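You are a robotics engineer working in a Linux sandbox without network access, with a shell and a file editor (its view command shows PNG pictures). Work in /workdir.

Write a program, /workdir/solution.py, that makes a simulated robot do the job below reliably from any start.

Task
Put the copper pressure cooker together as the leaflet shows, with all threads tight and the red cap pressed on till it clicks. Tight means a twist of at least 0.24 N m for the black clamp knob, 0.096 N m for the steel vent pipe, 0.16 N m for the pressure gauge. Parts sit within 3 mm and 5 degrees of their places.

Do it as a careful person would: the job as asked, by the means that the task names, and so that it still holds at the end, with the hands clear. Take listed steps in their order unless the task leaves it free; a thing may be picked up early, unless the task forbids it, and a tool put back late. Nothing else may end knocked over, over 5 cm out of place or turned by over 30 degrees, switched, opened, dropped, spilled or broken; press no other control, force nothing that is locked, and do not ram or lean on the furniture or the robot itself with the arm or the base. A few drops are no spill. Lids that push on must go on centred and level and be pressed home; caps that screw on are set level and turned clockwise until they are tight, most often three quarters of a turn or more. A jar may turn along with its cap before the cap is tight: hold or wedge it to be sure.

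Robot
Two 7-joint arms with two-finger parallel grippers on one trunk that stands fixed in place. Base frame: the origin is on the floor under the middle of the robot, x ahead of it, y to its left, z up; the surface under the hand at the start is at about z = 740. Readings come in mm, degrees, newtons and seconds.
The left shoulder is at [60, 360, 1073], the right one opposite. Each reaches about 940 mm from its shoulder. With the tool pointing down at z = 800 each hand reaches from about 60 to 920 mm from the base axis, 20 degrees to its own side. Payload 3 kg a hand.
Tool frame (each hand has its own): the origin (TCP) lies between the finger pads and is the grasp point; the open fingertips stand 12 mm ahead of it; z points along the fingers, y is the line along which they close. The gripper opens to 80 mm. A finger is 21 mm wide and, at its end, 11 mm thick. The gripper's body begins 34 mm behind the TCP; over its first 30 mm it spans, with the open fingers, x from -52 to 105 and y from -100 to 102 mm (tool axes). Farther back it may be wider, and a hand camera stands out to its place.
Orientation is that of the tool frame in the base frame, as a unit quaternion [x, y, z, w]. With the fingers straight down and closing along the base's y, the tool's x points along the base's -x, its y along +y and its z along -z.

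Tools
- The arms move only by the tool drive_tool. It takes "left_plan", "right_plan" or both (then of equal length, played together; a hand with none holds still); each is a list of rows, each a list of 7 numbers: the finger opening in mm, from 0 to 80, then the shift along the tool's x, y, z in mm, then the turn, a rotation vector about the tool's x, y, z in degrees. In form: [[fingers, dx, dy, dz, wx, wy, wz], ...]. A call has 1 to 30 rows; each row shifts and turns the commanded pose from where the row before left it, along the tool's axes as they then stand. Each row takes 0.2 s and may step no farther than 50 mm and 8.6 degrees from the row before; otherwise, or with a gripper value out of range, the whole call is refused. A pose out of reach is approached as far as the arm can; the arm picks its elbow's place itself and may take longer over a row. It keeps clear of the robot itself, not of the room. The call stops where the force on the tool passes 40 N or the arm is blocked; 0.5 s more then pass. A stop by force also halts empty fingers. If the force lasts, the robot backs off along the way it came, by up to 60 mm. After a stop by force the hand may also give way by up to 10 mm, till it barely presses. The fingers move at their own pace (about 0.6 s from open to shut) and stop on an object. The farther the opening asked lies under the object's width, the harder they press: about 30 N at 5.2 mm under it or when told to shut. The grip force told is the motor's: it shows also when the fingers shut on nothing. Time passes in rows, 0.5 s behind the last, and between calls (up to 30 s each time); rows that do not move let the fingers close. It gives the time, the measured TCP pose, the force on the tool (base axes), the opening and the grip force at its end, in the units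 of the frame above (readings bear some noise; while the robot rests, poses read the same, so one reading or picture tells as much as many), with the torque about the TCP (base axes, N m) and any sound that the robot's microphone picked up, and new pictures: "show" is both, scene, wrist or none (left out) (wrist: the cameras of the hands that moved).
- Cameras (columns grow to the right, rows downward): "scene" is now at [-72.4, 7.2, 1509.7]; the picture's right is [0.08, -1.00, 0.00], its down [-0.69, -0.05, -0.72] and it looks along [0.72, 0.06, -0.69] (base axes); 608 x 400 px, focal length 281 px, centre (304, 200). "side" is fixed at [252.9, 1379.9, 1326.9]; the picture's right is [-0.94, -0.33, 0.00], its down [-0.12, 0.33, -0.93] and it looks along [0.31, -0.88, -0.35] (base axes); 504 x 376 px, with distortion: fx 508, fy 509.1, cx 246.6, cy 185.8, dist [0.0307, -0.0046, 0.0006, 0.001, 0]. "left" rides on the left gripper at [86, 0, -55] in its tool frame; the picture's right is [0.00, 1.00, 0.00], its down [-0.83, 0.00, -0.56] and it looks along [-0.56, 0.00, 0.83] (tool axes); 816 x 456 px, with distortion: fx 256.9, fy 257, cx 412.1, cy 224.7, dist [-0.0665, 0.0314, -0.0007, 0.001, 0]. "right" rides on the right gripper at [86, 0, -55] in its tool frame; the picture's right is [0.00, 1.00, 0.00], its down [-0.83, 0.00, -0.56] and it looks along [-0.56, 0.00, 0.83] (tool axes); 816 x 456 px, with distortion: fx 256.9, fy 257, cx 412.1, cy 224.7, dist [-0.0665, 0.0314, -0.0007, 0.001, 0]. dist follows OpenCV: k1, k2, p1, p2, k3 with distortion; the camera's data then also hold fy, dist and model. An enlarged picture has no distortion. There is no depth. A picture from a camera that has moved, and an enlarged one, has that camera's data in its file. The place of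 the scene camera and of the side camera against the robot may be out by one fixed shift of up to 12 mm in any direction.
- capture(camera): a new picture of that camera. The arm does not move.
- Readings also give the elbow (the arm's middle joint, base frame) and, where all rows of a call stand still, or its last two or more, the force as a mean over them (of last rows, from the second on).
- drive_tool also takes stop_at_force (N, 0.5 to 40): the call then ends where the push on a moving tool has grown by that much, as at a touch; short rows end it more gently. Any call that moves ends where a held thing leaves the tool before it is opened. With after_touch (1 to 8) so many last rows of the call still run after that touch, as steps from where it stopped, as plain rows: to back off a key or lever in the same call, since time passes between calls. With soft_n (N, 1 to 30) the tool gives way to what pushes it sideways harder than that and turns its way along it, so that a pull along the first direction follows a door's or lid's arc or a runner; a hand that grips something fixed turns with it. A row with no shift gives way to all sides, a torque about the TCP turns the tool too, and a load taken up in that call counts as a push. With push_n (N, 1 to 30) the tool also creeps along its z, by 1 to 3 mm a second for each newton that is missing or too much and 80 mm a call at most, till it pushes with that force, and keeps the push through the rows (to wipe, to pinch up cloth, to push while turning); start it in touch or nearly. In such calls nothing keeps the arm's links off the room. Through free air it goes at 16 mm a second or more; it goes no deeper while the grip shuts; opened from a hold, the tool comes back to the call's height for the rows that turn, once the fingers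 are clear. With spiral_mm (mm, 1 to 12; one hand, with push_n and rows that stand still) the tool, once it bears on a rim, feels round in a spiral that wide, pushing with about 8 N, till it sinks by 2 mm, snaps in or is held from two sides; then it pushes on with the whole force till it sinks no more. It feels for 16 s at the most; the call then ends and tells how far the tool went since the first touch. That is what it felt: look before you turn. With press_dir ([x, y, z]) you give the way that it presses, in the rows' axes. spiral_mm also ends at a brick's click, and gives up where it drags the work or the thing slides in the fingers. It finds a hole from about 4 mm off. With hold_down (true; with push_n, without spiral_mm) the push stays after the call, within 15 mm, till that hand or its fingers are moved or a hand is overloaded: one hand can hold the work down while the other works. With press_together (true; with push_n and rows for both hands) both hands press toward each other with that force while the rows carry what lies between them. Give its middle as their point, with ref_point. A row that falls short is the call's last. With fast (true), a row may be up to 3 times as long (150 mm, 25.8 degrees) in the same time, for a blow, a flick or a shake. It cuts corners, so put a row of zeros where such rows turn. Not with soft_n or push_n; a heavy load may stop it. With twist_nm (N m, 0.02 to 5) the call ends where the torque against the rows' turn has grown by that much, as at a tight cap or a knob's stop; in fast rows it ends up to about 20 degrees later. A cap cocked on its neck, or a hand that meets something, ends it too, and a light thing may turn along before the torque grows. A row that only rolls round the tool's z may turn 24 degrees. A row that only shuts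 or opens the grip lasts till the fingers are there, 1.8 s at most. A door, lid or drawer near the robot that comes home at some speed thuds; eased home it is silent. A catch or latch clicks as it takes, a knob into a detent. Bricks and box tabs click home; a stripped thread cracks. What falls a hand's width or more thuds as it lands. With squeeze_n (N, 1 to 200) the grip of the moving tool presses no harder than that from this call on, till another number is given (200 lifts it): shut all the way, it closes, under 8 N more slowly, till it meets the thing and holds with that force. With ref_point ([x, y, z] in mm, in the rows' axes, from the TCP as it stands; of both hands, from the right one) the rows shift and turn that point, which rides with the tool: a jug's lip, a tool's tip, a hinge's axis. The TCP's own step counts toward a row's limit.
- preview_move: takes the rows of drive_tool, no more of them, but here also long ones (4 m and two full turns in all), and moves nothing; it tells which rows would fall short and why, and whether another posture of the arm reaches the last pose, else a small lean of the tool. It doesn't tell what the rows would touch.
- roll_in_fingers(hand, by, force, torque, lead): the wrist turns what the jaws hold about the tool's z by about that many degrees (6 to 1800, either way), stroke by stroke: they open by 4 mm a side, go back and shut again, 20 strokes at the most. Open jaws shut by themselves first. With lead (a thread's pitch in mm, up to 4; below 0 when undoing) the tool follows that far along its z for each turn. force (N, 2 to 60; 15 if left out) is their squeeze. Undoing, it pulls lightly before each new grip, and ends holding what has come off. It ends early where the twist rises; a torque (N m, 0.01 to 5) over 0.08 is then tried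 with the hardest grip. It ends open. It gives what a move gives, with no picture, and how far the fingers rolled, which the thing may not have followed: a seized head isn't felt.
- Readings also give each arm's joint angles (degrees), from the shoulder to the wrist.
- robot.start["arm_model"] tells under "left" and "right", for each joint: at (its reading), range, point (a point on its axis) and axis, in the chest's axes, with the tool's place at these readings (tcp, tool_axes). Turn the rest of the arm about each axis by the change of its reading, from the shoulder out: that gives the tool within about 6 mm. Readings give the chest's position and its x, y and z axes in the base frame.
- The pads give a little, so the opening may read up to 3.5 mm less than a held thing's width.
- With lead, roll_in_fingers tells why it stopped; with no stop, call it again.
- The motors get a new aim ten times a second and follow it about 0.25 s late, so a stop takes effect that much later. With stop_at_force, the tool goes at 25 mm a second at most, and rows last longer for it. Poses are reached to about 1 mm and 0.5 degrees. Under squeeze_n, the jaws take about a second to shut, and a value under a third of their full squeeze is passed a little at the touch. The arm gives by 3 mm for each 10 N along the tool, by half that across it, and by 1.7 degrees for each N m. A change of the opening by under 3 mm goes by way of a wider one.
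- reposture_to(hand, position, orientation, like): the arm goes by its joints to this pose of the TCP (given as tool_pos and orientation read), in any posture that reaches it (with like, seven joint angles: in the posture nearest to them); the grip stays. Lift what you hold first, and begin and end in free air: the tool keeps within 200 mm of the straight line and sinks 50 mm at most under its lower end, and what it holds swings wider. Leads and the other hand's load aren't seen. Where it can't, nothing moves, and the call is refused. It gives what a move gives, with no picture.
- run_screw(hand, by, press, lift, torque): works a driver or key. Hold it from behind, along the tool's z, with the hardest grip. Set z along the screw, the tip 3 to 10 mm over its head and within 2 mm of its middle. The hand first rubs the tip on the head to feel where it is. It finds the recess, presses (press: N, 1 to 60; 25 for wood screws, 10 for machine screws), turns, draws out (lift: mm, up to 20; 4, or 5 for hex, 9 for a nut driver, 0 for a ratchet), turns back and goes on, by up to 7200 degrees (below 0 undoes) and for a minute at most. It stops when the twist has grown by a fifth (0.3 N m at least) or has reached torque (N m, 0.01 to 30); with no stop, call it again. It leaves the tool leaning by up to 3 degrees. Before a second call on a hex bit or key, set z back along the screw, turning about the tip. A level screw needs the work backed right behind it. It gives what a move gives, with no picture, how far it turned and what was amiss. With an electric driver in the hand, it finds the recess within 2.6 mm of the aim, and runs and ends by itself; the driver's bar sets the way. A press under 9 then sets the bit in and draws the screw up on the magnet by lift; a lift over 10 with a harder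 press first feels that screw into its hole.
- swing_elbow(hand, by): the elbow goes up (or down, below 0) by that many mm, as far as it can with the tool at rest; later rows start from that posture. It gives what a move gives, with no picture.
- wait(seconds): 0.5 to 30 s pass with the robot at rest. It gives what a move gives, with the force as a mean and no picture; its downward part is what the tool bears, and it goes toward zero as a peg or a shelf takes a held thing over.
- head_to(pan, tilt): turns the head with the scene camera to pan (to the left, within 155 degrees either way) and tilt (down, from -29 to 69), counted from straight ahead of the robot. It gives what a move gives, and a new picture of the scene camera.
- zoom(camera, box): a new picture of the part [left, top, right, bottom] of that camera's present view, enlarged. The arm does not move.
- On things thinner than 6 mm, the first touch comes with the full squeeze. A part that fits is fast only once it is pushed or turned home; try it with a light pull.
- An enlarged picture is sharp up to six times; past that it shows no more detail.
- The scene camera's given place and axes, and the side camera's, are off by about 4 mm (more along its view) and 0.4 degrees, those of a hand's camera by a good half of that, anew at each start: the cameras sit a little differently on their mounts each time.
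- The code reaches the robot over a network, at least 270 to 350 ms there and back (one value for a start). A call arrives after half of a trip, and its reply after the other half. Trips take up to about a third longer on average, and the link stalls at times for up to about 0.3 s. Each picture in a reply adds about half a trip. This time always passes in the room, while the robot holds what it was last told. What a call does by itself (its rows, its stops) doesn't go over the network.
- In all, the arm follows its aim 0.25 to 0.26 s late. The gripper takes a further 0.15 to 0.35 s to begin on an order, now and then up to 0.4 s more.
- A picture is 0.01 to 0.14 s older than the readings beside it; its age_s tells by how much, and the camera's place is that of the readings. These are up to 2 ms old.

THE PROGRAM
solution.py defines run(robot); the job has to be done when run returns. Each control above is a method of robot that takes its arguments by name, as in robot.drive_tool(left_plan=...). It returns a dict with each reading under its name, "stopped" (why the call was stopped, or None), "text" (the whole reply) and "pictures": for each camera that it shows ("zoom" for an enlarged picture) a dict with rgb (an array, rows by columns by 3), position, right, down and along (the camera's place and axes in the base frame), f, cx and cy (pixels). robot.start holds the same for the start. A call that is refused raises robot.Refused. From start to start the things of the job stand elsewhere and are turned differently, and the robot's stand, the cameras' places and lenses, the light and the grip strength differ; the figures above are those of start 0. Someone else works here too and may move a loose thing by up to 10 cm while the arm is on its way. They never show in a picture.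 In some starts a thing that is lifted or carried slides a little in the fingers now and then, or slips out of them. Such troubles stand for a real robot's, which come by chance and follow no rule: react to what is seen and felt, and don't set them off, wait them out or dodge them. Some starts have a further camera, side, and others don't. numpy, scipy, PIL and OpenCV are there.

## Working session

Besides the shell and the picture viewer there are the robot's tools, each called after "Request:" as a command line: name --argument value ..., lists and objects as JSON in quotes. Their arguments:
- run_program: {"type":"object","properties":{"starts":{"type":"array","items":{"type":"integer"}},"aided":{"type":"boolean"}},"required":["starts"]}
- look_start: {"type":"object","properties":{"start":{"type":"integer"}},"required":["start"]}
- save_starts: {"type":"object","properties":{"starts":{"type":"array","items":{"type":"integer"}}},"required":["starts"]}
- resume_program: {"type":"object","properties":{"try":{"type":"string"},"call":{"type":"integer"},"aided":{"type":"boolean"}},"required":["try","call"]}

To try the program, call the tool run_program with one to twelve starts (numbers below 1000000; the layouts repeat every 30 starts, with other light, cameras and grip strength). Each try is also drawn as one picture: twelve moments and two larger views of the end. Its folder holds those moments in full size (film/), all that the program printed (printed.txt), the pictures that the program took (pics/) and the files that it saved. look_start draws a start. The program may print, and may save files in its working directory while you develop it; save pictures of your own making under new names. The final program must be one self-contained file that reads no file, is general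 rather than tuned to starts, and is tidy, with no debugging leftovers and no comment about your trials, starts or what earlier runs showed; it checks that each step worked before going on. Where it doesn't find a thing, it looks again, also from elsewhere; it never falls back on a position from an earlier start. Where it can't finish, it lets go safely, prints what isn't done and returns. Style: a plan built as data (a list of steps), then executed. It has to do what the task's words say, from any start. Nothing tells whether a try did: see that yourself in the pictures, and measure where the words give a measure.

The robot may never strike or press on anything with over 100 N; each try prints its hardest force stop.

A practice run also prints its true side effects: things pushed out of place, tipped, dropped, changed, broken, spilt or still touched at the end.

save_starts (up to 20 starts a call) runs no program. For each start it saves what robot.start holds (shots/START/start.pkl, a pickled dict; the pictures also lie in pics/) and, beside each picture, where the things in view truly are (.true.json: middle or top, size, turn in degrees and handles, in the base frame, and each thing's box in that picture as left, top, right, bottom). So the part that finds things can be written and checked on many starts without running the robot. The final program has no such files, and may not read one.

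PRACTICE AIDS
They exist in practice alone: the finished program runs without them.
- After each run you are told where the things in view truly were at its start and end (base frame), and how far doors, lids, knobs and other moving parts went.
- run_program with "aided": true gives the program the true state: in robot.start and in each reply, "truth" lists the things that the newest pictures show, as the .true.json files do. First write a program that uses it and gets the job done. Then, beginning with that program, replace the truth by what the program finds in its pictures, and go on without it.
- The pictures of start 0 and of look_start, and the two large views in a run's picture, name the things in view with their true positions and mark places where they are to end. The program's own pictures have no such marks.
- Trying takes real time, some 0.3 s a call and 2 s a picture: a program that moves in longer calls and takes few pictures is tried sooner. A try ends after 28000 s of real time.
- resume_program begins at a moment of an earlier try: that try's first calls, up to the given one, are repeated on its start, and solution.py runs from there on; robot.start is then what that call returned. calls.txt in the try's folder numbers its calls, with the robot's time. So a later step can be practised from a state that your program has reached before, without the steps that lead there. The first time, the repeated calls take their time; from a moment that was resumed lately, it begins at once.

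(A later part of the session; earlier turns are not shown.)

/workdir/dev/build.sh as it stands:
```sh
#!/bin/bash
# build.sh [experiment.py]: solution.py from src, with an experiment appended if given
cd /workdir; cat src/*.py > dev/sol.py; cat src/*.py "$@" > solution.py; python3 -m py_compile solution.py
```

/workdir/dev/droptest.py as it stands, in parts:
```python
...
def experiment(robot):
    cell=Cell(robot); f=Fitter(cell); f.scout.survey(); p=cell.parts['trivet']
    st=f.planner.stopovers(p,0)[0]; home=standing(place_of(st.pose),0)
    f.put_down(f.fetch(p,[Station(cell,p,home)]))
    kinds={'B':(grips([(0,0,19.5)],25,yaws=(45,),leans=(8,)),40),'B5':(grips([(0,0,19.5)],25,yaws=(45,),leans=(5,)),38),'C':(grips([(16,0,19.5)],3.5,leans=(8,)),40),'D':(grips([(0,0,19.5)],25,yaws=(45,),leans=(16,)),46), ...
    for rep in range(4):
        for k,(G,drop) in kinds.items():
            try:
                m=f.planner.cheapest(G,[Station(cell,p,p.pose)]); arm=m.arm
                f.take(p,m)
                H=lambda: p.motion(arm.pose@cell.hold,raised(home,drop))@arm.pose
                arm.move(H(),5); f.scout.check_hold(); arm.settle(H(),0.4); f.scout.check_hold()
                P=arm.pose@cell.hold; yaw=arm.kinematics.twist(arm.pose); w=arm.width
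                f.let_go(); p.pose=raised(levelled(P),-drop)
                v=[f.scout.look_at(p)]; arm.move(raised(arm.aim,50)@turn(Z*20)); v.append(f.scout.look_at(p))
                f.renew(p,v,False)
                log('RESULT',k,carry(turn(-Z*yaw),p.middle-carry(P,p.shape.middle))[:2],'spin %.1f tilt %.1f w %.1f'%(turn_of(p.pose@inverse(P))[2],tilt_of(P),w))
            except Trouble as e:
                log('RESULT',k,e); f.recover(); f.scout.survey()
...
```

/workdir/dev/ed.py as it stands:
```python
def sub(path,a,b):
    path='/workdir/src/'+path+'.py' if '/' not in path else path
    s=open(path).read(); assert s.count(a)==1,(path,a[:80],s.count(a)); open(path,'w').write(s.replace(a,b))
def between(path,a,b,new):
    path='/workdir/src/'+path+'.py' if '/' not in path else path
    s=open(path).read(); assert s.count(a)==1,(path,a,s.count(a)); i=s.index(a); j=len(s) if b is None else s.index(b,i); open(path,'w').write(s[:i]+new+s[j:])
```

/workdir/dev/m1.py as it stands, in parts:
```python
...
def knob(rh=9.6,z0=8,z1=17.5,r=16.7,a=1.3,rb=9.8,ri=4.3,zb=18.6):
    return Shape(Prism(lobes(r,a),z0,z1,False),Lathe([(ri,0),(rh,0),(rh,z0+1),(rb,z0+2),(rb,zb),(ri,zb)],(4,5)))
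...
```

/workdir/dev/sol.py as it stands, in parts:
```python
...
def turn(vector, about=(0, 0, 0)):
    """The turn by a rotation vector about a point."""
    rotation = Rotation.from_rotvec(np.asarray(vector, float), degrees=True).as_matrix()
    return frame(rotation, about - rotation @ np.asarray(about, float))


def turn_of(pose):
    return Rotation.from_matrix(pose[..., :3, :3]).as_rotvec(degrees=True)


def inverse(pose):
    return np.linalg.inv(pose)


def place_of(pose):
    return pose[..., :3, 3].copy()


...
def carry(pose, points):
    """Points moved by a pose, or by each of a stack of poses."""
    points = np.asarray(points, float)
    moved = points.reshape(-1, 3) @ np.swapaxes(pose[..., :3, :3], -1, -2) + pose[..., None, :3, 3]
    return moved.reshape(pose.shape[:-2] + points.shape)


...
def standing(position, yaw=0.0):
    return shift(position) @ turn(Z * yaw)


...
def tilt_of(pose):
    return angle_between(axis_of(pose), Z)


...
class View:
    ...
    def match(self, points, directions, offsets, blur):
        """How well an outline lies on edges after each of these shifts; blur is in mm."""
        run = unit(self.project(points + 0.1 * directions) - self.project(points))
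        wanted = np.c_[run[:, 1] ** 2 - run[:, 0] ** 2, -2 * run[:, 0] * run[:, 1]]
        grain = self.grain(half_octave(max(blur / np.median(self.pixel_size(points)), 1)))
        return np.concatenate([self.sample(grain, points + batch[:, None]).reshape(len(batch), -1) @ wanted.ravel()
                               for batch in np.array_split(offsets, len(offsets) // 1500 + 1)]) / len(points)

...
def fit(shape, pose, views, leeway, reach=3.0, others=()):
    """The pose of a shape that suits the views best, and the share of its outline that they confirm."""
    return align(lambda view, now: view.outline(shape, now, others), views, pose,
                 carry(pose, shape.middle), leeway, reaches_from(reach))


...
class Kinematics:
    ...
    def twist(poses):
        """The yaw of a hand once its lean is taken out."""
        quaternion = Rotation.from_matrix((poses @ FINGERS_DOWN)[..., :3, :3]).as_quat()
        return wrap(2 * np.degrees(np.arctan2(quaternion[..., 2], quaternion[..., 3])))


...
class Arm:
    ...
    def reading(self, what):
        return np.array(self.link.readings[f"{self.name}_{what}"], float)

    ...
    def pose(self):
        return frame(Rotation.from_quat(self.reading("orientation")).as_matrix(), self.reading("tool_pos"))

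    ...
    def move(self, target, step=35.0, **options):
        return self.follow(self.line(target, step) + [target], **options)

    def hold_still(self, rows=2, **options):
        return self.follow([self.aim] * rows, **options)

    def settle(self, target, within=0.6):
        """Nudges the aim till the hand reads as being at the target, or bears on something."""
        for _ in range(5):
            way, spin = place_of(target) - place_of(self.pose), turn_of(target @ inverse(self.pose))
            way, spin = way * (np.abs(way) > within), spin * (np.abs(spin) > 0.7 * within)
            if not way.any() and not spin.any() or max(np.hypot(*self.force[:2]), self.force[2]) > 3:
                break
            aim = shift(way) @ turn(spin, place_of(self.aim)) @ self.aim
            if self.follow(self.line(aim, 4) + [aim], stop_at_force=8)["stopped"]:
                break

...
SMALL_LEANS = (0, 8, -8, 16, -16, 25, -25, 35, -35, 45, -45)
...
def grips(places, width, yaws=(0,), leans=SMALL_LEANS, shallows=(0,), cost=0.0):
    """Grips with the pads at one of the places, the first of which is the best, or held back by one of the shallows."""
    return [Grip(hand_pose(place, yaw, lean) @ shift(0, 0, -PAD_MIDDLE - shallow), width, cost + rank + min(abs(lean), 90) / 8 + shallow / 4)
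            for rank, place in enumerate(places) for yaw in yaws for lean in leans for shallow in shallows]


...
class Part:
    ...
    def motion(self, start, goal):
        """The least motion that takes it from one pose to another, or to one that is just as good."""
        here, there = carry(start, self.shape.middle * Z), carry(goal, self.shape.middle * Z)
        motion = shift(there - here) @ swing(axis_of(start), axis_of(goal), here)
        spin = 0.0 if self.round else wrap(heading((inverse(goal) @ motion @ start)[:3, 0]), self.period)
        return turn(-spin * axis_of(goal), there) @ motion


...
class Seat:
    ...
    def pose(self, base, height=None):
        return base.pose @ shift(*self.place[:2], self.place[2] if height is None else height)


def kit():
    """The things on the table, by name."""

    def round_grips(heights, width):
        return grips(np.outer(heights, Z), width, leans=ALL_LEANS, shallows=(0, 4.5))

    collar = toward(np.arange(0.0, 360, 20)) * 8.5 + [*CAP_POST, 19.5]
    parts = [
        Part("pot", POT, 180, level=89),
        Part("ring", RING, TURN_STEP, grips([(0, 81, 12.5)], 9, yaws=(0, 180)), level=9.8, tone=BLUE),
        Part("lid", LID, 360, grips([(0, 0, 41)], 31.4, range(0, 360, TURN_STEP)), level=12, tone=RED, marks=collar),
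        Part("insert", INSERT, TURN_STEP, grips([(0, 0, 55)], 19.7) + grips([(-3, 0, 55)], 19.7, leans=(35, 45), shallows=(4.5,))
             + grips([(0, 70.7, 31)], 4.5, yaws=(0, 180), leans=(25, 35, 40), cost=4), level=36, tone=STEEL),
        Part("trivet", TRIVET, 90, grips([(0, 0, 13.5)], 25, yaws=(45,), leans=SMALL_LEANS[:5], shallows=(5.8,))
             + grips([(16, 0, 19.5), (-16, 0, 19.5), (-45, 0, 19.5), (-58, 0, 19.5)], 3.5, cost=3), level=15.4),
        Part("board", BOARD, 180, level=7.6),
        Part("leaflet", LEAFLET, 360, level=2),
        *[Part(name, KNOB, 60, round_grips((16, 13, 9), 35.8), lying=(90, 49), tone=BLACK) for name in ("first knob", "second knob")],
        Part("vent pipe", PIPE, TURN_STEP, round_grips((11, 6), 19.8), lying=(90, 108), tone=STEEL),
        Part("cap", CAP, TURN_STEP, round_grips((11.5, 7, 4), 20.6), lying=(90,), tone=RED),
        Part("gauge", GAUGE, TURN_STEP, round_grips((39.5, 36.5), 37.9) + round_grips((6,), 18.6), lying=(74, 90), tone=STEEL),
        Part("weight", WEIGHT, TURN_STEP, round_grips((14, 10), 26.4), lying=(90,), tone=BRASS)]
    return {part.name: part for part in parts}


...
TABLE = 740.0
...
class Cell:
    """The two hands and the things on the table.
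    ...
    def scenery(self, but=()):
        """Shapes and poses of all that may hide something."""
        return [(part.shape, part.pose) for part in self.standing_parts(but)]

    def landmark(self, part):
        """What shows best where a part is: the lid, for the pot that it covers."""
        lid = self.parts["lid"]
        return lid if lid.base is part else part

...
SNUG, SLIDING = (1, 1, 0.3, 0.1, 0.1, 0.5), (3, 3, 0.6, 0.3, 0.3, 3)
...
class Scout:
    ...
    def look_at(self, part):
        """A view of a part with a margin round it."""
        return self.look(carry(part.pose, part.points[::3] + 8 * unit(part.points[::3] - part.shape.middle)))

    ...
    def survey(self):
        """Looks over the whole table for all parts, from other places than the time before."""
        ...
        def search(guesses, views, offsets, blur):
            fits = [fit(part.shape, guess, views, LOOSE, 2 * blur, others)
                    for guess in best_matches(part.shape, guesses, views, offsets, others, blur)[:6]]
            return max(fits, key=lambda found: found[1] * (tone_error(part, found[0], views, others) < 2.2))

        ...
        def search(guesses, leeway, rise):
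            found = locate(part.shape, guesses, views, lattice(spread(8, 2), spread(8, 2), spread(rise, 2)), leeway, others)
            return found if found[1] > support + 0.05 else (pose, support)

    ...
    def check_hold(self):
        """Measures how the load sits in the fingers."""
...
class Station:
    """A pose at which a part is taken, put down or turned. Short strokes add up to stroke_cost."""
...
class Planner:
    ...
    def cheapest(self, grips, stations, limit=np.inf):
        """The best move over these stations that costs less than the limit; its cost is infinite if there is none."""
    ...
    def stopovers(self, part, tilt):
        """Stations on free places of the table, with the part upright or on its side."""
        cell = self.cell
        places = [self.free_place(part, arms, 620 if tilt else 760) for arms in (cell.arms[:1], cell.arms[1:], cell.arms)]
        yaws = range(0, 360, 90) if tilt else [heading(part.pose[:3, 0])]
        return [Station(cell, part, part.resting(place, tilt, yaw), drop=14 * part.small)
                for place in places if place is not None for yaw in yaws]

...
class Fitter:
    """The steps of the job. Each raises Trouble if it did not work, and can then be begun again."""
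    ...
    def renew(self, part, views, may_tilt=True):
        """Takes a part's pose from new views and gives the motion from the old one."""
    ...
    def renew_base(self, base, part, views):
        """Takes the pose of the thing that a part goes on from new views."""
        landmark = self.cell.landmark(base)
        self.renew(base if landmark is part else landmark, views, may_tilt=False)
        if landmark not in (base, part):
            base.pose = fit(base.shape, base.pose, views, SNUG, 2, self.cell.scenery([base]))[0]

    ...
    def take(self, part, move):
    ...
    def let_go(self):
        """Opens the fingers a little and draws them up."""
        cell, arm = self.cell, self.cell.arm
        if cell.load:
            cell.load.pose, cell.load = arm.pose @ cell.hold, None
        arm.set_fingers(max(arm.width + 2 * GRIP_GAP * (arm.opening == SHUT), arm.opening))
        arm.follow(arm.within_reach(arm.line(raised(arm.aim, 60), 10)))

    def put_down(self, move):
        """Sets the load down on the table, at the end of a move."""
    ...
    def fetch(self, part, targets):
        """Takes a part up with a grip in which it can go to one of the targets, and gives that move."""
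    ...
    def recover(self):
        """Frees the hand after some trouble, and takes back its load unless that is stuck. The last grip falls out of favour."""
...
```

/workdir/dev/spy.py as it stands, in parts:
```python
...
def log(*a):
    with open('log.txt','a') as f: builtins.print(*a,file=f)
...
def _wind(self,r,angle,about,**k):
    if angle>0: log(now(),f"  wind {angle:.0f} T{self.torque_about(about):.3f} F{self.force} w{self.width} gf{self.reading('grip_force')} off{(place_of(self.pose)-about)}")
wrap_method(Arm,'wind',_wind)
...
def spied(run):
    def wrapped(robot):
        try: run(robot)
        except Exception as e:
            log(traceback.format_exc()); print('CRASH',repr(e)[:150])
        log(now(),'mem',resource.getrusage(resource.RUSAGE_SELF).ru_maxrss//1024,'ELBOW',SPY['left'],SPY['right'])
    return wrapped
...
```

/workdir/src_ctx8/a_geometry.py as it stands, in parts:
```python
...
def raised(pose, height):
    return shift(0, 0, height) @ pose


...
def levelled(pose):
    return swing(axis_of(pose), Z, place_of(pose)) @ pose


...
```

```bash
cd /workdir; sed -n '/MOUNT lid/,/MOUNT second knob/p' runs/038_start84/log.txt | cut -c1-260 | grep -v "large\|  id \|wind\|hold" | head -50; grep -n "def fit" -A42 src/c_vision.py
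```

```text
[404s c179 cpu129] MOUNT lid
[416s c185 cpu131]   track pot [739.3  74.3 740.4] T0.7 y-89.8 d[-0.1 -0.  -0.1] r[-0.   0.1  0. ] s0.67
[416s c185 cpu133]   move lid r8/7(2) w31.4 at [740.2  75.  834.5]
[434s c190 cpu134]   track lid [ 698.8 -247.   739.9] T0.2 y-16.8 d[ 0. -0. -0.] r[0. 0. 0.] s0.94
[439s c192 cpu136]   track lid [ 698.7 -246.9  739.9] T0.2 y-16.8 d[ 0.  0. -0.] r[-0.  0.  0.] s0.93
[447s c195 cpu136]   lower 12.0 touch=False F[0.6 0.2 1. ] [ 699.8 -247.9  785.5]
[475s c209 cpu138]   lower 28.9 touch=True F[-1.3 -1.8 -2.9] load [741.   76.  834.1] T0.6 y-90.0
[475s c209 cpu138]   set_on [-1.   0.8 93.6] T0.1 y-0.2 F [-1.3 -1.8 -2.9]  
[487s c217 cpu140]   track pot [740.6  75.  740.3] T0.2 y-90.0 d[ 0.1  0.  -0. ] r[ 0.  -0.1  0. ] s0.59
[487s c217 cpu142]   track lid [741.1  76.2 834.3] T0.1 y-89.9 d[-0. -0. -0.] r[ 0. -0.  0.] s0.73
[487s c217 cpu142]   INSPECTED lid [ 0.9  1.1 -0.1] [-0.1 -0.2 -0.1]  TRUE lid [741.0, 76.0, 858.0] y-90.0 T0 err[0.1 0.2 0.7]  TRUE pot [740.0, 75.0, 800.0] y-90.0 T0 err[0.3 0.1 0.3]
[487s c217 cpu142] MOUNT first knob
[487s c217 cpu143]   move first knob l19/25s135(5) w35.8 at [740.2 185.1 853.7]
[503s c222 cpu144]   track first knob [567.5 232.1 746.2] T42.4 y133.4 d[-0.4  0.6  0.9] r[1.  0.3 0.1] s0.75
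[508s c224 cpu144]   track first knob [567.4 232.1 746.4] T42.8 y133.2 d[-0.1  0.1  0.2] r[-0.4 -0.1 -0.4] s0.76
[514s c226 cpu144]   lower 12.0 touch=False F[-0.2  0.1  0.9] [560.1 242.2 761.1]
[526s c235 cpu147]   track lid [741.5  76.5 834.6] T0.3 y-89.7 d[0.  0.1 0.1] r[0.1 0.  0. ] s0.56
[532s c239 cpu149]   track lid [741.5  76.7 834.6] T0.4 y-89.7 d[0. 0. 0.] r[0.1 0.  0. ] s0.59
[547s c247 cpu151]   lower 16.5 touch=True F[0.4 1.2 0.2] load [740.2 184.4 860.1] T0.2 y134.2
[551s c248 cpu151]   set_on [-110.2    1.   113.7] T0.5 y105.1 F [-0.8  4.7  6.7]  
[563s c256 cpu153]   track lid [741.2  75.6 833.1] T0.1 y-90.0 d[-0.1 -0.  -0.1] r[ 0.  0. -0.] s0.67
[563s c256 cpu154]   track first knob [739.8 184.6 851.6] T0.7 y14.9 d[-0.3  1.3 -1.7] r[-0.1  0.8  0.1] s0.72
[563s c256 cpu154]   INSPECTED first knob [ 0.5  2.3 -1.7] [ 0. -0.  0.]  TRUE first knob [740.0, 184.0, 862.0] y75.0 T0 err[ 0.   0.6 -1. ]  TRUE pot [740.0, 74.0, 800.0] y-90.0 T0 err[-0.6 -1.8  0.2]
[563s c256 cpu154] SCREW first knob
[563s c256 cpu156]   visit first knob l0s240(4) w35.8 at [739.6 182.3 844.7]
[574s c258 cpu157]   track first knob [739.8 184.  852.8] T0.4 y14.9 d[-0.3 -0.7  1.1] r[ 0.2 -0.3 -0.2] s0.76
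[579s c260 cpu157]   track first knob [739.5 183.7 853. ] T0.6 y15.0 d[-0.2 -0.3  0.6] r[-0.4  0.6  0.2] s0.77
[586s c263 cpu158]   lower 12.0 touch=False F[-0.1 -0.2  1. ] [738.6 183.7 872.9]
[699s c319 cpu160]   track lid [741.1  75.2 833.3] T0.1 y-89.4 d[0. 0. 0.] r[-0.  0.  0.] s0.66
[699s c319 cpu162]   track first knob [739.3 184.2 845.5] T0.7 y8.2 d[ 0.6 -0.  -1.3] r[-0.2  0.6 -7.3] s0.70
[699s c319 cpu162]   INSPECTED first knob [ 0.3  3.3 -0.4] [ 0.1 -0.2  0. ]  TRUE first knob [739.0, 184.0, 856.0] y128.0 T0 err[ 0.5  0.3 -1.1]  TRUE pot [740.0, 74.0, 800.0] y-90.0 T0 err[-0.6 -3.1  0.2]
[699s c319 cpu162] MOUNT second knob
153:def fit(shape, pose, views, leeway, reach=3.0, others=()):
154-    """The pose of a shape that suits the views best, and the share of its outline that they confirm."""
155-    return align(lambda view, now: view.outline(shape, now, others), views, pose,
156-                 carry(pose, shape.middle), leeway, reaches_from(reach))
157-
158-
159-def best_matches(shape, guesses, views, offsets, others=(), blur=1.1):
160-    """The guessed poses, each after the shift that suits the views best, the best of them first."""
161-    rated = []
162-    for pose in guesses:
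163-        scores = np.zeros(len(offsets))
164-        for view in views:
165-            points, directions = view.outline(shape, pose, others, spacing=shape.size / 30)
166-            if len(points) > 5:
167-                scores += view.match(points, directions, offsets, blur)
168-        rated.append((scores.max(), shift(offsets[scores.argmax()]) @ pose))
169-    return [pose for _, pose in sorted(rated, key=lambda item: -item[0])]
170-
171-
172-def locate(shape, guesses, views, offsets, leeway, others=()):
173-    """Fits a shape that is probably at the first of the guesses, but may be off by one of the offsets."""
174-    near = fit(shape, guesses[0], views, leeway, 2.5, others)
175-    match = best_matches(shape, guesses, views, offsets, others)[0]
176-    if np.abs(carry(match, shape.box) - carry(near[0], shape.box)).max() < 2 and near[1] > 0.5:
177-        return near
178-    far = fit(shape, match, views, leeway, 2.5, others)
179-    return far if far[1] > near[1] + 0.06 else near
180-
181-
182-def lattice(*steps):
183-    return np.stack(np.meshgrid(*steps, indexing="ij"), axis=-1).reshape(-1, len(steps)).astype(float)
184-
185-
186-def spread(half, step):
187-    return np.arange(-round(half / step), round(half / step) + 1) * step
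```

```bash
cd /workdir; python - <<'EOF'
import re,glob,numpy as np
A=[];B=[]
for f in sorted(glob.glob('runs/03[2-9]_*/log.txt')):
    lid=None;out=[]
    for l in open(f):
        m=re.search(r'track lid \[([^\]]*)\]',l)
        if m: lid=np.array(m[1].split(),float)
        m=re.search(r'INSPECTED \w+ knob.*TRUE pot \[([^\]]*)\].*err\[([^\]]*)\]',l)
        if m and lid is not None:
            t=np.array(m[1].split(','),float); e=np.array(m[2].split(),float)
            A.append(e[:2]);B.append((lid-t)[:2]); out.append(f'{np.hypot(*e[:2]):.1f}/{np.hypot(*(lid-t)[:2]):.1f}')
    if out: print(f.split('/')[1],*out)
A,B=np.array(A),np.array(B); print(A.mean(0),A.std(0),B.mean(0),B.std(0), ((A+B)/2).std(0))
EOF
grep -c STIR runs/03[238]_*/log.txt | tr '\n' ' '; grep -n "def align" -B2 -A36 src/c_vision.py
```

```text
032_start19 0.4/1.2 0.9/1.3 0.3/0.9 0.3/0.9 0.9/1.2 1.0/1.5 0.8/1.1
032_start30 0.5/0.3 0.2/1.1 0.2/0.7 0.6/0.5 0.1/0.4 0.5/0.8 0.3/0.5
032_start33 0.2/1.8 0.1/1.4 0.5/1.4 0.4/1.2 0.4/1.9 0.5/1.1 0.7/1.1
032_start36 0.3/1.6 0.4/1.4 0.5/1.3 0.7/1.6 0.1/1.2 0.9/1.5 0.1/1.4
032_start38 0.7/0.9 0.6/0.6 0.5/1.3 0.4/1.0 0.4/0.8 0.3/1.3 0.4/1.0
032_start40 0.6/1.7 1.0/2.1 0.7/1.3 0.4/1.0 0.4/0.9 0.2/1.1 0.9/2.1
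032_start42 0.9/1.4 0.8/1.4 0.5/0.5 0.6/1.4 0.9/1.1 0.2/0.9 0.8/1.1
032_start47 0.4/0.7 0.4/0.3
038_start80 0.6/1.9 0.5/0.8 0.8/1.4 1.4/0.5 0.7/1.0 0.5/0.9 0.5/1.3
038_start81 0.6/1.3 1.0/1.6 0.8/0.7 0.9/1.0 0.9/1.6 0.4/0.6 1.1/1.8
038_start82 0.9/0.6 1.1/1.1 0.7/1.0 0.5/0.9 0.6/1.1 0.4/1.0 0.1/0.6
038_start83 0.4/0.4 0.9/0.6 0.8/1.3 0.3/1.2 0.3/1.1 0.7/0.4 0.5/0.8
038_start84 1.9/2.0 3.2/1.6 0.7/0.9 0.6/1.1 0.4/1.3 0.2/1.0 0.4/1.1
038_start85 0.4/0.8 1.5/0.9 1.6/1.4 0.9/1.8 1.4/0.7 0.5/1.5 1.6/0.7
038_start86 0.9/1.1 0.9/1.0 0.3/0.5 0.5/0.5 0.3/0.9 0.1/0.7 0.6/1.1
038_start87 0.1/0.5 0.8/1.0 1.5/1.3 0.6/1.0 0.1/0.6 0.8/0.7 0.5/0.7
038_start88 1.0/1.4 0.4/0.6 0.9/0.7 0.7/0.3 1.0/1.0 0.9/0.5 0.2/0.4
[ 0.13596491 -0.12982456] [0.480885  0.5820306] [0.25614035 0.49035088] [0.79018486 0.59588785] [0.59035169 0.44493339]
runs/032_start19/log.txt:0 runs/032_start30/log.txt:1 runs/032_start31/log.txt:0 runs/032_start32/log.txt:0 runs/032_start33/log.txt:1 runs/032_start36/log.txt:0 runs/032_start38/log.txt:1 runs/032_start40/log.txt:0 runs/032_start42/log.txt:5 runs/032_start47/log.txt:0 runs/033_start20/log.txt:1 runs/033_start21/log.txt:6 runs/033_start22/log.txt:0 runs/033_start23/log.txt:1 runs/033_start24/log.txt:0 runs/033_start25/log.txt:0 runs/033_start26/log.txt:1 runs/033_start27/log.txt:0 runs/033_start28/log.txt:1 runs/033_start29/log.txt:0 runs/038_start80/log.txt:1 runs/038_start81/log.txt:2 runs/038_start82/log.txt:0 runs/038_start83/log.txt:1 runs/038_start84/log.txt:8 runs/038_start85/log.txt:0 runs/038_start86/log.txt:0 runs/038_start87/log.txt:1 runs/038_start88/log.txt:0 runs/038_start89/log.txt:0 114-
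115-
116:def align(outline, views, pose, centre, leeway, reaches):
117-    """Moves a pose till its outline lies on the views' edges.
118-
119-    The leeway tells by how much the first guess may be off, along and about the base axes; each reach
120-    is one round that looks so far for edges. Gives the pose and the share of the outline that has an edge.
121-    """
122-    stiffness = 1 / np.array(leeway, float) ** 2
123-    total, support = np.zeros(6), 0.0
124-    for reach in reaches:
125-        rows, offsets, weights, blurs = [], [], [], []
126-        for view in views:
127-            points, directions = outline(view, pose)
128-            if len(points) > 5:
129-                across, offset, weight = view.edges_near(points, directions, reach)
130-                rows.append(np.c_[across, np.radians(np.cross(points - centre, across))])
131-                offsets.append(offset)
132-                weights.append(weight)
133-                blurs.append(np.hypot(0.12, 0.5 * view.pixel_size(points)))
134-        if not rows:
135-            return pose, 0.0
136-        rows, offsets, weights, blurs = map(np.concatenate, (rows, offsets, weights, blurs))
137-        change = np.zeros(6)
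138-        for width in (0.7, 0.5, 0.35, 0.25, 0.25):
139-            scale = np.maximum(blurs, width * reach)
140-            trust = weights / (1 + ((offsets - rows @ change) / scale) ** 2) ** 2 / (4 * scale ** 2)
141-            change = np.linalg.solve(rows.T @ (trust[:, None] * rows) + np.diag(stiffness),
142-                                     rows.T @ (trust * offsets) - stiffness * total)
143-        support = float(np.mean(weights * (np.abs(offsets - rows @ change) < 2.2 * blurs)))
144-        pose = shift(change[:3]) @ turn(change[3:], centre) @ pose
145-        centre, total = centre + change[:3], total + change
146-    return pose, support
147-
148-
149-def reaches_from(first):
150-    return [*np.geomspace(first, 0.6, int(np.ceil(np.log(max(first, 0.7) / 0.6) / np.log(1.45))) + 1), 0.6]
151-
152-
```

```bash
cd /workdir/dev; cat > /tmp/e.py <<'EOF'
from ed import *
sub('k_fitter','''            base.pose = fit(base.shape, base.pose, views, SNUG, 2, self.cell.scenery([base]))[0]''',
'''            under = raised(levelled(landmark.pose), TABLE - landmark.pose[2, 3])
            base.pose = fit(base.shape, under, views, SNUG, 2, self.cell.scenery([base]))[0]''')
s=open('droptest.py').read()
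i=s.index('    kinds='); j=s.index('\n',i)
s=s[:i]+"    kinds={f'L{l}':(grips([(0,0,9.5)],26,yaws=(45,),leans=(l,),shallows=(3.5,)),d) for l,d in ((0,43),(8,47),(16,53))}"+s[j:]
s=s.replace("range(4)","range(5)").replace("arm.settle(H(),0.4); f.scout.check_hold()","arm.move(raised(H(),100)); arm.move(H()); f.scout.check_hold(); arm.settle(H(),0.4); arm.hold_still(25); f.scout.check_hold()")
open('droptest.py','w').write(s)
EOF
PYTHONPATH=. python /tmp/e.py; grep -n "def levelled" -A6 ../src/a_geometry.py; cd ..; dev/build.sh dev/spy.py dev/droptest.py
```

```text
128:def levelled(pose):
129-    return swing(axis_of(pose), Z, place_of(pose)) @ pose
130-
131-
132-FINGERS_DOWN = turn(Y * 180)
133-
134-
```

Request:
run_program --starts '[0,4,12,18]' --aided true

```text
start 0: the program ran to its end; ended at 184 s after 58 calls; force stops 0; side effects: none; picture: runs/039_start0/film.png
truly, at the start (base frame, mm): copper cooker pot middle [740.0, 146.0, 800.0], turned -90.0 degrees; cross trivet middle [851.0, 349.0, 748.0], turned -47.0 degrees; steel steamer insert middle [883.0, -63.0, 771.0], turned -103.0 degrees; blue sealing ring middle [752.0, 483.0, 745.0], turned -65.0 degrees; steel cooker lid middle [701.0, -266.0, 764.0], turned 127.0 degrees; brass valve weight middle [594.0, 119.0, 761.0], turned -87.0 degrees; black clamp knob middle [584.0, 366.0, 749.0], turned -5.0 degrees; black clamp knob middle [732.0, 499.0, 749.0], turned 54.0 degrees; steel vent pipe middle [597.0, 198.0, 764.0], turned -106.0 degrees; red safety cap middle [576.0, 255.0, 756.0], turned 15.0 degrees; pressure gauge middle [593.0, 21.0, 771.0], turned -90.0 degrees
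truly, at the end (base frame, mm): copper cooker pot middle [740.0, 146.0, 800.0], turned -90.0 degrees; cross trivet middle [785.0, 314.0, 748.0], turned -48.0 degrees; steel steamer insert middle [883.0, -63.0, 771.0], turned -103.0 degrees; blue sealing ring middle [752.0, 483.0, 745.0], turned -65.0 degrees; steel cooker lid middle [701.0, -266.0, 764.0], turned 127.0 degrees; brass valve weight middle [594.0, 119.0, 761.0], turned -87.0 degrees; black clamp knob middle [584.0, 366.0, 749.0], turned -5.0 degrees; black clamp knob middle [732.0, 499.0, 749.0], turned 54.0 degrees; steel vent pipe middle [597.0, 198.0, 764.0], turned -106.0 degrees; red safety cap middle [576.0, 255.0, 756.0], turned 15.0 degrees; pressure gauge middle [593.0, 21.0, 771.0], turned -90.0 degrees; leaflet middle [1104.0, 146.0, 873.0], turned -90.0 degrees
CRASH Trouble('the trivet is not where it was')

start 4: the program ran to its end; ended at 918 s after 503 calls; force stops 0; side effects: none; picture: runs/039_start4/film.png
truly, at the start (base frame, mm): copper cooker pot middle [776.0, 40.0, 800.0], turned -90.0 degrees; cross trivet middle [871.0, 245.0, 748.0], turned -45.0 degrees; steel steamer insert middle [921.0, -130.0, 771.0], turned -90.0 degrees; blue sealing ring middle [698.0, 344.0, 745.0], turned -73.0 degrees; steel cooker lid middle [726.0, -270.0, 764.0], turned -17.0 degrees; brass valve weight middle [583.0, 199.0, 753.0], turned -143.0 degrees; black clamp knob middle [678.0, 302.0, 749.0], turned -6.0 degrees; black clamp knob middle [818.0, 362.0, 749.0], turned 80.0 degrees; steel vent pipe middle [692.0, 369.0, 756.0], turned -18.0 degrees; red safety cap middle [593.0, 130.0, 752.0], turned -32.0 degrees; pressure gauge middle [629.0, -85.0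, 771.0], turned -90.0 degrees
truly, at the end (base frame, mm): copper cooker pot middle [776.0, 40.0, 800.0], turned -90.0 degrees; cross trivet middle [799.0, 528.0, 748.0], turned -90.0 degrees; steel steamer insert middle [921.0, -130.0, 771.0], turned -90.0 degrees; blue sealing ring middle [698.0, 344.0, 745.0], turned -73.0 degrees; steel cooker lid middle [726.0, -270.0, 764.0], turned -17.0 degrees; brass valve weight middle [583.0, 199.0, 753.0], turned -143.0 degrees; black clamp knob middle [678.0, 302.0, 749.0], turned -6.0 degrees; black clamp knob middle [818.0, 362.0, 749.0], turned 80.0 degrees; steel vent pipe middle [692.0, 369.0, 756.0], turned -18.0 degrees; red safety cap middle [593.0, 130.0, 752.0], turned -32.0 degrees; pressure gauge middle [629.0, -85.0, 771.0], turned -90.0 degrees

start 12: the program ran to its end; ended at 931 s after 486 calls; force stops 0; side effects: none; picture: runs/039_start12/film.png
truly, at the start (base frame, mm): copper cooker pot middle [740.0, 146.0, 800.0], turned -90.0 degrees; cross trivet middle [837.0, 393.0, 748.0], turned -64.0 degrees; steel steamer insert middle [885.0, -24.0, 771.0], turned -90.0 degrees; blue sealing ring middle [696.0, 421.0, 745.0], turned -78.0 degrees; steel cooker lid middle [706.0, -168.0, 764.0], turned -36.0 degrees; brass valve weight middle [593.0, 121.0, 761.0], turned -90.0 degrees; black clamp knob middle [592.0, 478.0, 749.0], turned 20.0 degrees; black clamp knob middle [575.0, 389.0, 749.0], turned -108.0 degrees; steel vent pipe middle [673.0, 403.0, 756.0], turned 166.0 degrees; red safety cap middle [545.0, 67.0, 748.0], turned -132.0 degrees; pressure gauge middle [593.0, 21.0, 771.0], turned -90.0 degrees
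truly, at the end (base frame, mm): copper cooker pot middle [740.0, 146.0, 800.0], turned -90.0 degrees; cross trivet middle [786.0, 588.0, 748.0], turned -90.0 degrees; steel steamer insert middle [885.0, -24.0, 771.0], turned -90.0 degrees; blue sealing ring middle [696.0, 421.0, 745.0], turned -78.0 degrees; steel cooker lid middle [706.0, -168.0, 764.0], turned -36.0 degrees; brass valve weight middle [593.0, 121.0, 761.0], turned -90.0 degrees; black clamp knob middle [592.0, 478.0, 749.0], turned 20.0 degrees; black clamp knob middle [575.0, 389.0, 749.0], turned -108.0 degrees; steel vent pipe middle [673.0, 403.0, 756.0], turned 166.0 degrees; red safety cap middle [545.0, 67.0, 748.0], turned -132.0 degrees; pressure gauge middle [593.0, 21.0, 771.0], turned -90.0 degrees

start 18: the program ran to its end; ended at 210 s after 68 calls; force stops 0; side effects: none; picture: runs/039_start18/film.png
truly, at the start (base frame, mm): copper cooker pot middle [740.0, 146.0, 800.0], turned -90.0 degrees; cross trivet middle [835.0, 351.0, 748.0], turned -45.0 degrees; steel steamer insert middle [885.0, -45.0, 771.0], turned -81.0 degrees; blue sealing ring middle [687.0, 470.0, 745.0], turned -122.0 degrees; steel cooker lid middle [646.0, -233.0, 764.0], turned -134.0 degrees; brass valve weight middle [555.0, 270.0, 757.0], turned 170.0 degrees; black clamp knob middle [701.0, 466.0, 749.0], turned 5.0 degrees; black clamp knob middle [613.0, 298.0, 757.0], turned 73.0 degrees; steel vent pipe middle [589.0, 200.0, 764.0], turned -103.0 degrees; red safety cap middle [551.0, 80.0, 748.0], turned -29.0 degrees; pressure gauge middle [593.0, 21.0, 771.0], turned -90.0 degrees
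truly, at the end (base frame, mm): copper cooker pot middle [740.0, 146.0, 800.0], turned -90.0 degrees; cross trivet middle [833.0, 353.0, 748.0], turned -49.0 degrees; steel steamer insert middle [885.0, -45.0, 771.0], turned -81.0 degrees; blue sealing ring middle [687.0, 470.0, 745.0], turned -122.0 degrees; steel cooker lid middle [646.0, -233.0, 764.0], turned -134.0 degrees; brass valve weight middle [555.0, 270.0, 757.0], turned 170.0 degrees; black clamp knob middle [701.0, 466.0, 749.0], turned 5.0 degrees; black clamp knob middle [613.0, 298.0, 757.0], turned 73.0 degrees; steel vent pipe middle [589.0, 200.0, 764.0], turned -103.0 degrees; red safety cap middle [551.0, 80.0, 748.0], turned -29.0 degrees; pressure gauge middle [593.0, 21.0, 771.0], turned -90.0 degrees; leaflet middle [1107.0, 194.0, 873.0], turned -91.0 degrees
CRASH Trouble('the trivet is not in the fingers as it should be')
```

```bash
cd /workdir; grep -h RESULT runs/039_start{4,12}/log.txt | sort; grep -h "hold" runs/039_start4/log.txt | cut -c1-110 | sed -n 3,15p; grep -v "  id " runs/039_start18/log.txt | cut -c1-200 | head -30; ls runs/039_start18/*.jpg
```

```text
RESULT L0 [ 0.2 -0.1] spin 0.2 tilt 0.2 w 23.8
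RESULT L0 [ 0.2 -0.2] spin 0.2 tilt 0.3 w 23.9
RESULT L0 [ 0.3 -0. ] spin 0.1 tilt 0.3 w 23.5
RESULT L0 [ 0.3 -0.3] spin 0.2 tilt 0.3 w 23.6
RESULT L0 [ 0.5 -0.3] spin -0.2 tilt 0.1 w 24.2
RESULT L0 [ 0.8 -0.1] spin -0.2 tilt 0.1 w 23.9
RESULT L0 [-0.1  0.1] spin 0.2 tilt 0.1 w 23.8
RESULT L0 [-0.1  1. ] spin 0.7 tilt 0.2 w 23.8
RESULT L0 [0.6 0.5] spin 0.2 tilt 0.1 w 23.9
RESULT L0 [0.9 0.5] spin -0.1 tilt 0.1 w 23.7
RESULT L16 [ 0.6 -0. ] spin 0.3 tilt 0.1 w 26.1
RESULT L16 [ 0.6 -0.1] spin -0.2 tilt 0.3 w 26.1
RESULT L16 [ 1.2 -0.4] spin 0.4 tilt 0.0 w 26.6
RESULT L16 [ 1.4 -0.4] spin 0.1 tilt 0.2 w 26.7
RESULT L16 [ 2.2 -0.2] spin 0.1 tilt 0.3 w 26.6
RESULT L16 [-0.2  0. ] spin -0.0 tilt 0.4 w 26.3
RESULT L16 [0.4 0.1] spin -0.2 tilt 0.3 w 26.3
RESULT L16 [0.6 0. ] spin 0.1 tilt 0.2 w 26.2
RESULT L16 [0.8 0.1] spin -0.1 tilt 0.4 w 26.3
RESULT L16 [1.3 0.1] spin 0.2 tilt 0.3 w 26.3
RESULT L8 [ 0.3 -0.7] spin 0.1 tilt 0.2 w 24.7
RESULT L8 [ 0.4 -0.6] spin -0.0 tilt 0.3 w 25.0
RESULT L8 [ 2.1 -0.2] spin 0.2 tilt 0.2 w 24.8
RESULT L8 [-0.2  0.5] spin 0.1 tilt 0.3 w 24.8
RESULT L8 [-0.2 -0.6] spin 1.0 tilt 0.3 w 24.6
RESULT L8 [-0.4  0.9] spin -0.3 tilt 0.3 w 25.1
RESULT L8 [-0.5  0.5] spin 0.4 tilt 0.2 w 25.1
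RESULT L8 [-0.9  0.5] spin 2.3 tilt 0.1 w 24.9
RESULT L8 [0.1 0.2] spin 0.1 tilt 0.2 w 25.3
RESULT L8 [1.3 1.6] spin 0.9 tilt 0.3 w 24.9
[233s c86 cpu93]   hold trivet  d[ 0.4 -0.3 -0.7] r[-0.5 -0.1 -0.3] s0.77 w23.8
[236s c88 cpu94]   hold trivet  d[-0.  0.  0.] r[-0.1  0.  -0.1] s0.77 w23.8
[240s c91 cpu94]   hold trivet  d[ 0.  0. -0.] r[-0. -0. -0.] s0.76 w23.7
[253s c98 cpu94]   hold trivet  d[-0. -0.  0.] r[ 0. -0.  0.] s0.76 w23.7
[288s c121 cpu96]   hold trivet  d[ 0.4 -0.6 -0.8] r[-0.1 -0.5 -0.4] s0.78 w24.9
[291s c123 cpu96]   hold trivet  d[-0. -0. -0.] r[-0.2 -0.1 -0.1] s0.74 w24.9
[295s c126 cpu96]   hold trivet  d[-0. -0.  0.] r[-0.1 -0.  -0.1] s0.73 w24.9
[304s c130 cpu97]   hold trivet  d[-0.  0.  0.] r[ 0.  -0.1  0.1] s0.76 w24.9
[334s c149 cpu98]   hold trivet  d[ 0.1  0.3 -1.1] r[ 0.2 -0.6  0.1] s0.75 w26.7
[337s c151 cpu99]   hold trivet  d[ 0. -0. -0.] r[ 0.  -0.1  0. ] s0.76 w26.7
[341s c154 cpu99]   hold trivet  d[-0. -0.  0.] r[-0.  -0.1  0. ] s0.76 w26.7
[352s c159 cpu99]   hold trivet  d[ 0. -0. -0.] r[ 0.  -0.1  0. ] s0.77 w26.7
[385s c181 cpu101]   hold trivet  d[ 0.4 -0.  -0.7] r[-0.2 -0.1 -0.2] s0.75 w24.0
[6s c5 cpu5]   calib True [ 86.2   0.5 -51.8]
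[16s c10 cpu9]   calib True [ 87.5  -1.3 -56.9]
[49s c29 cpu15]   large pot [739.8 146.  739.4] T0.3 y-89.9
[49s c29 cpu16]   large ring [687.1 470.5 739.8] T0.1 y-0.0
[49s c29 cpu21]   large lid [ 646.3 -232.7  740.4] T0.2 y-134.0
[49s c29 cpu23]   large insert [886.4 -44.9 739.6] T0.1 y0.0
[49s c29 cpu25]   large trivet [834.5 350.8 739.6] T0.1 y-44.9
[49s c29 cpu30]   large board [593.4 145.3 739.9] T0.0 y-90.0
[49s c29 cpu35]   large leaflet [1016.1  197.1  740.2] T0.0 y-0.4
[184s c57 cpu97]   move trivet l0/0(3) w25 at [822. 348. 740.]
[194s c60 cpu97]   track trivet [835.3 350.6 739.7] T1.2 y-45.2 d[ 1.  -0.2  0.1] r[-0.2  1.2 -0.4] s0.60
[199s c62 cpu97]   track trivet [835.3 350.7 740.1] T0.8 y-45.2 d[0.  0.2 0.5] r[-0.1  0.8 -0.1] s0.67
[204s c64 cpu97]   lower 12.0 touch=False F[ 0.5 -0.8  0.3] [834.6 351.  762.8]
[209s c68 cpu98]   hold trivet  d[6.  0.  9.4] r[ -0.  -22.6  -0.3] s0.13 FAILED w0.0
Traceback (most recent call last):
  File "solution.py", line 2265, in wrapped
    try: run(robot)
         ~~~^^^^^^^
  File "solution.py", line 2276, in experiment
    f.put_down(f.fetch(p,[Station(cell,p,home)]))
               ~~~~~~~^^^^^^^^^^^^^^^^^^^^^^^^^^
  File "solution.py", line 1855, in fetch
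    self.take(part, move)
    ~~~~~~~~~^^^^^^^^^^^^
  File "solution.py", line 1816, in take
    self.scout.check_hold()
    ~~~~~~~~~~~~~~~~~~~~~^^
  File "solution.py", line 2199, in new
    try: r=old(self,*a,**k); ok=True; return r
           ~~~^^^^^^^^^^^^^
runs/039_start18/d0033_id_first_knob.jpg
runs/039_start18/d0039_id_weight.jpg
runs/039_start18/d0043_id_cap.jpg
runs/039_start18/d0048_id_vent_pipe.jpg
runs/039_start18/d0052_id_second_knob.jpg
runs/039_start18/d0057_id_gauge.jpg
runs/039_start18/d0060_track_trivet.jpg
runs/039_start18/d0062_track_trivet.jpg
runs/039_start18/d0068_hold_trivet.jpg
```

```bash
cd /workdir; grep -h RESULT runs/036_*/log.txt | python -c "
import sys,re,numpy as np,collections
D=collections.defaultdict(list)
for l in sys.stdin:
    m=re.match(r'RESULT (\S+) \[([^\]]*)\]',l)
    if m: D[m[1]].append(np.hypot(*np.array(m[2].split(),float)))
    else: print(l.strip())
for k in D: print(k,np.sort(D[k]).round(1))
"; grep -h "INSPECTED trivet" -B8 runs/03[78]_*/log.txt | grep -E "move trivet.*d[0-9]|INSPECTED" | sed -E 's/^\[[^]]*\] *//; s/ TRUE.*//; s/ at .*//' | paste -s -d' ' | sed 's/INSPECTED trivet/\n/g' | head -30
```

```text
RESULT E the trivet does not come up
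RESULT D the trivet does not come up
B [0.1 0.4 0.5 0.7 0.9 0.9 1.1 1.1 1.3 1.5 1.7 1.8 2.2 2.5 3.  3.1]
B5 [0.7 0.7 0.7 0.7 0.7 0.8 0.8 0.9 0.9 1.1 1.2 1.2 1.3 1.8 1.9 2.4]
C [0.3 0.3 0.4 0.4 0.5 0.7 0.7 0.7 0.8 0.9 1.  1.5 1.6 1.7 1.8 8.6]
D [0.2 0.5 0.5 0.8 0.9 0.9 0.9 1.  1.  1.  1.  1.1 1.2 1.5 1.6]
E [0.1 0.2 0.3 0.4 0.4 0.4 0.5 0.5 0.5 0.6 0.6 0.7 0.9 0.9 2.8]

 [-0.3  0.1  1.3] [-0.1  0.2  0.1]  
 [-0.2 -0.4  1.2] [ 0.3  0.1 -0.3]  
 [0.6 1.  0.4] [-0.1 -0.   0.5]  
 [ 0.6 -0.1  0.3] [-0.2  0.3  0.4]  
 [0.5 0.9 0.5] [0.  0.2 0.4]  
 [ 0.1 -0.6  1.3] [ 0.2  0.1 -0.4]  
 [ 0.9 -0.3  1. ] [-0.3 -0.  -0.3]  
 [0.1 0.7 1. ] [-0.5 -0.3 -0.1]  
 [-0.7 -0.9  1.1] [ 0.2  0.1 -0.3]  
 [ 0.1 -0.8  0.5] [0.1 0.2 0. ]  
 [0.2 0.1 1.2] [ 0.2 -0.  -0.2]  
 [-0.3 -1.5  1.3] [-0.   0.1 -0.1]  
 [ 0.2 -0.4  0.6] [ 0.5 -0.  -0.1]  
 [ 0.1 -1.8  1.4] [ 0.  -0.  -0.1]  
 [0.1 0.3 1.1] [ 0.4 -0.2 -0.6]  
 [-0.1  0.6  0.8] [-0.3  0.4 -0. ]  
 [0.8 0.5 0.4] [-0.2  0.4  0.2] 
```

```bash
cd /workdir/dev; cat > /tmp/e.py <<'EOF'
from ed import *
sub('f_parts','''grips([(0, 0, 13.5)], 25, yaws=(45,), leans=SMALL_LEANS[:5], shallows=(5.8,))
             + grips([(16, 0, 19.5), (-16, 0, 19.5), (-45, 0, 19.5), (-58, 0, 19.5)], 3.5, cost=3), level=15.4),''',
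'''grips([(0, 0, 10)], 26, yaws=(45,), leans=SMALL_LEANS[:5], shallows=(3.5,))
             + grips([(x, 0, 13.5) for x in (16, -16, -45, -58)], 3.5, shallows=(0, 6), cost=3), level=15.4),''')
EOF
PYTHONPATH=. python /tmp/e.py; cat > droptest.py <<'EOF'

# ---- dev: how far the trivet lands from where it is let go
def experiment(robot):
    cell=Cell(robot); f=Fitter(cell); f.scout.survey(); p=cell.parts['trivet']
    for _ in range(3):
        try:
            st=f.planner.stopovers(p,0)[0]; home=standing(place_of(st.pose),0)
            f.put_down(f.fetch(p,[Station(cell,p,home)])); break
        except Trouble as e: f.recover(); f.scout.survey()
    kinds={f'L{l}s{s}':(grips([(0,0,10)],26,yaws=(45,),leans=(l,),shallows=(3.5,)),d,s) for l,d,s in ((8,47,0),(8,47,3),(16,53,3),(8,47,6))}
    for rep in range(5):
        for k,(G,drop,sq) in kinds.items():
            try:
                m=f.planner.cheapest(G,[Station(cell,p,p.pose)]); arm=m.arm
                f.take(p,m)
                H=lambda: p.motion(arm.pose@cell.hold,raised(home,drop))@arm.pose
                arm.move(H(),5); arm.settle(H(),0.4); f.scout.check_hold()
                P=arm.pose@cell.hold; yaw=arm.kinematics.twist(arm.pose); w=arm.width
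                if sq: arm.hold_still(5,squeeze_n=sq)
                w2,gf=arm.width,arm.reading('grip_force')
                if rep==0: f.scout.check_hold()
                f.let_go(); p.pose=raised(levelled(P),-drop)
                v=[f.scout.look_at(p)]; arm.move(raised(arm.aim,50)@turn(Z*20)); v.append(f.scout.look_at(p))
                f.renew(p,v,False)
                log('RESULT',k,carry(turn(-Z*yaw),p.middle-carry(P,p.shape.middle))[:2],'spin %.1f tilt %.1f w %.1f %.1f gf %.1f'%(turn_of(p.pose@inverse(P))[2],tilt_of(P),w,w2,gf))
            except Trouble as e:
                log('RESULT',k,e); f.recover(); f.scout.survey()
run=spied(experiment)
EOF
cd ..; dev/build.sh dev/spy.py dev/droptest.py
```

```text
(no output)
```

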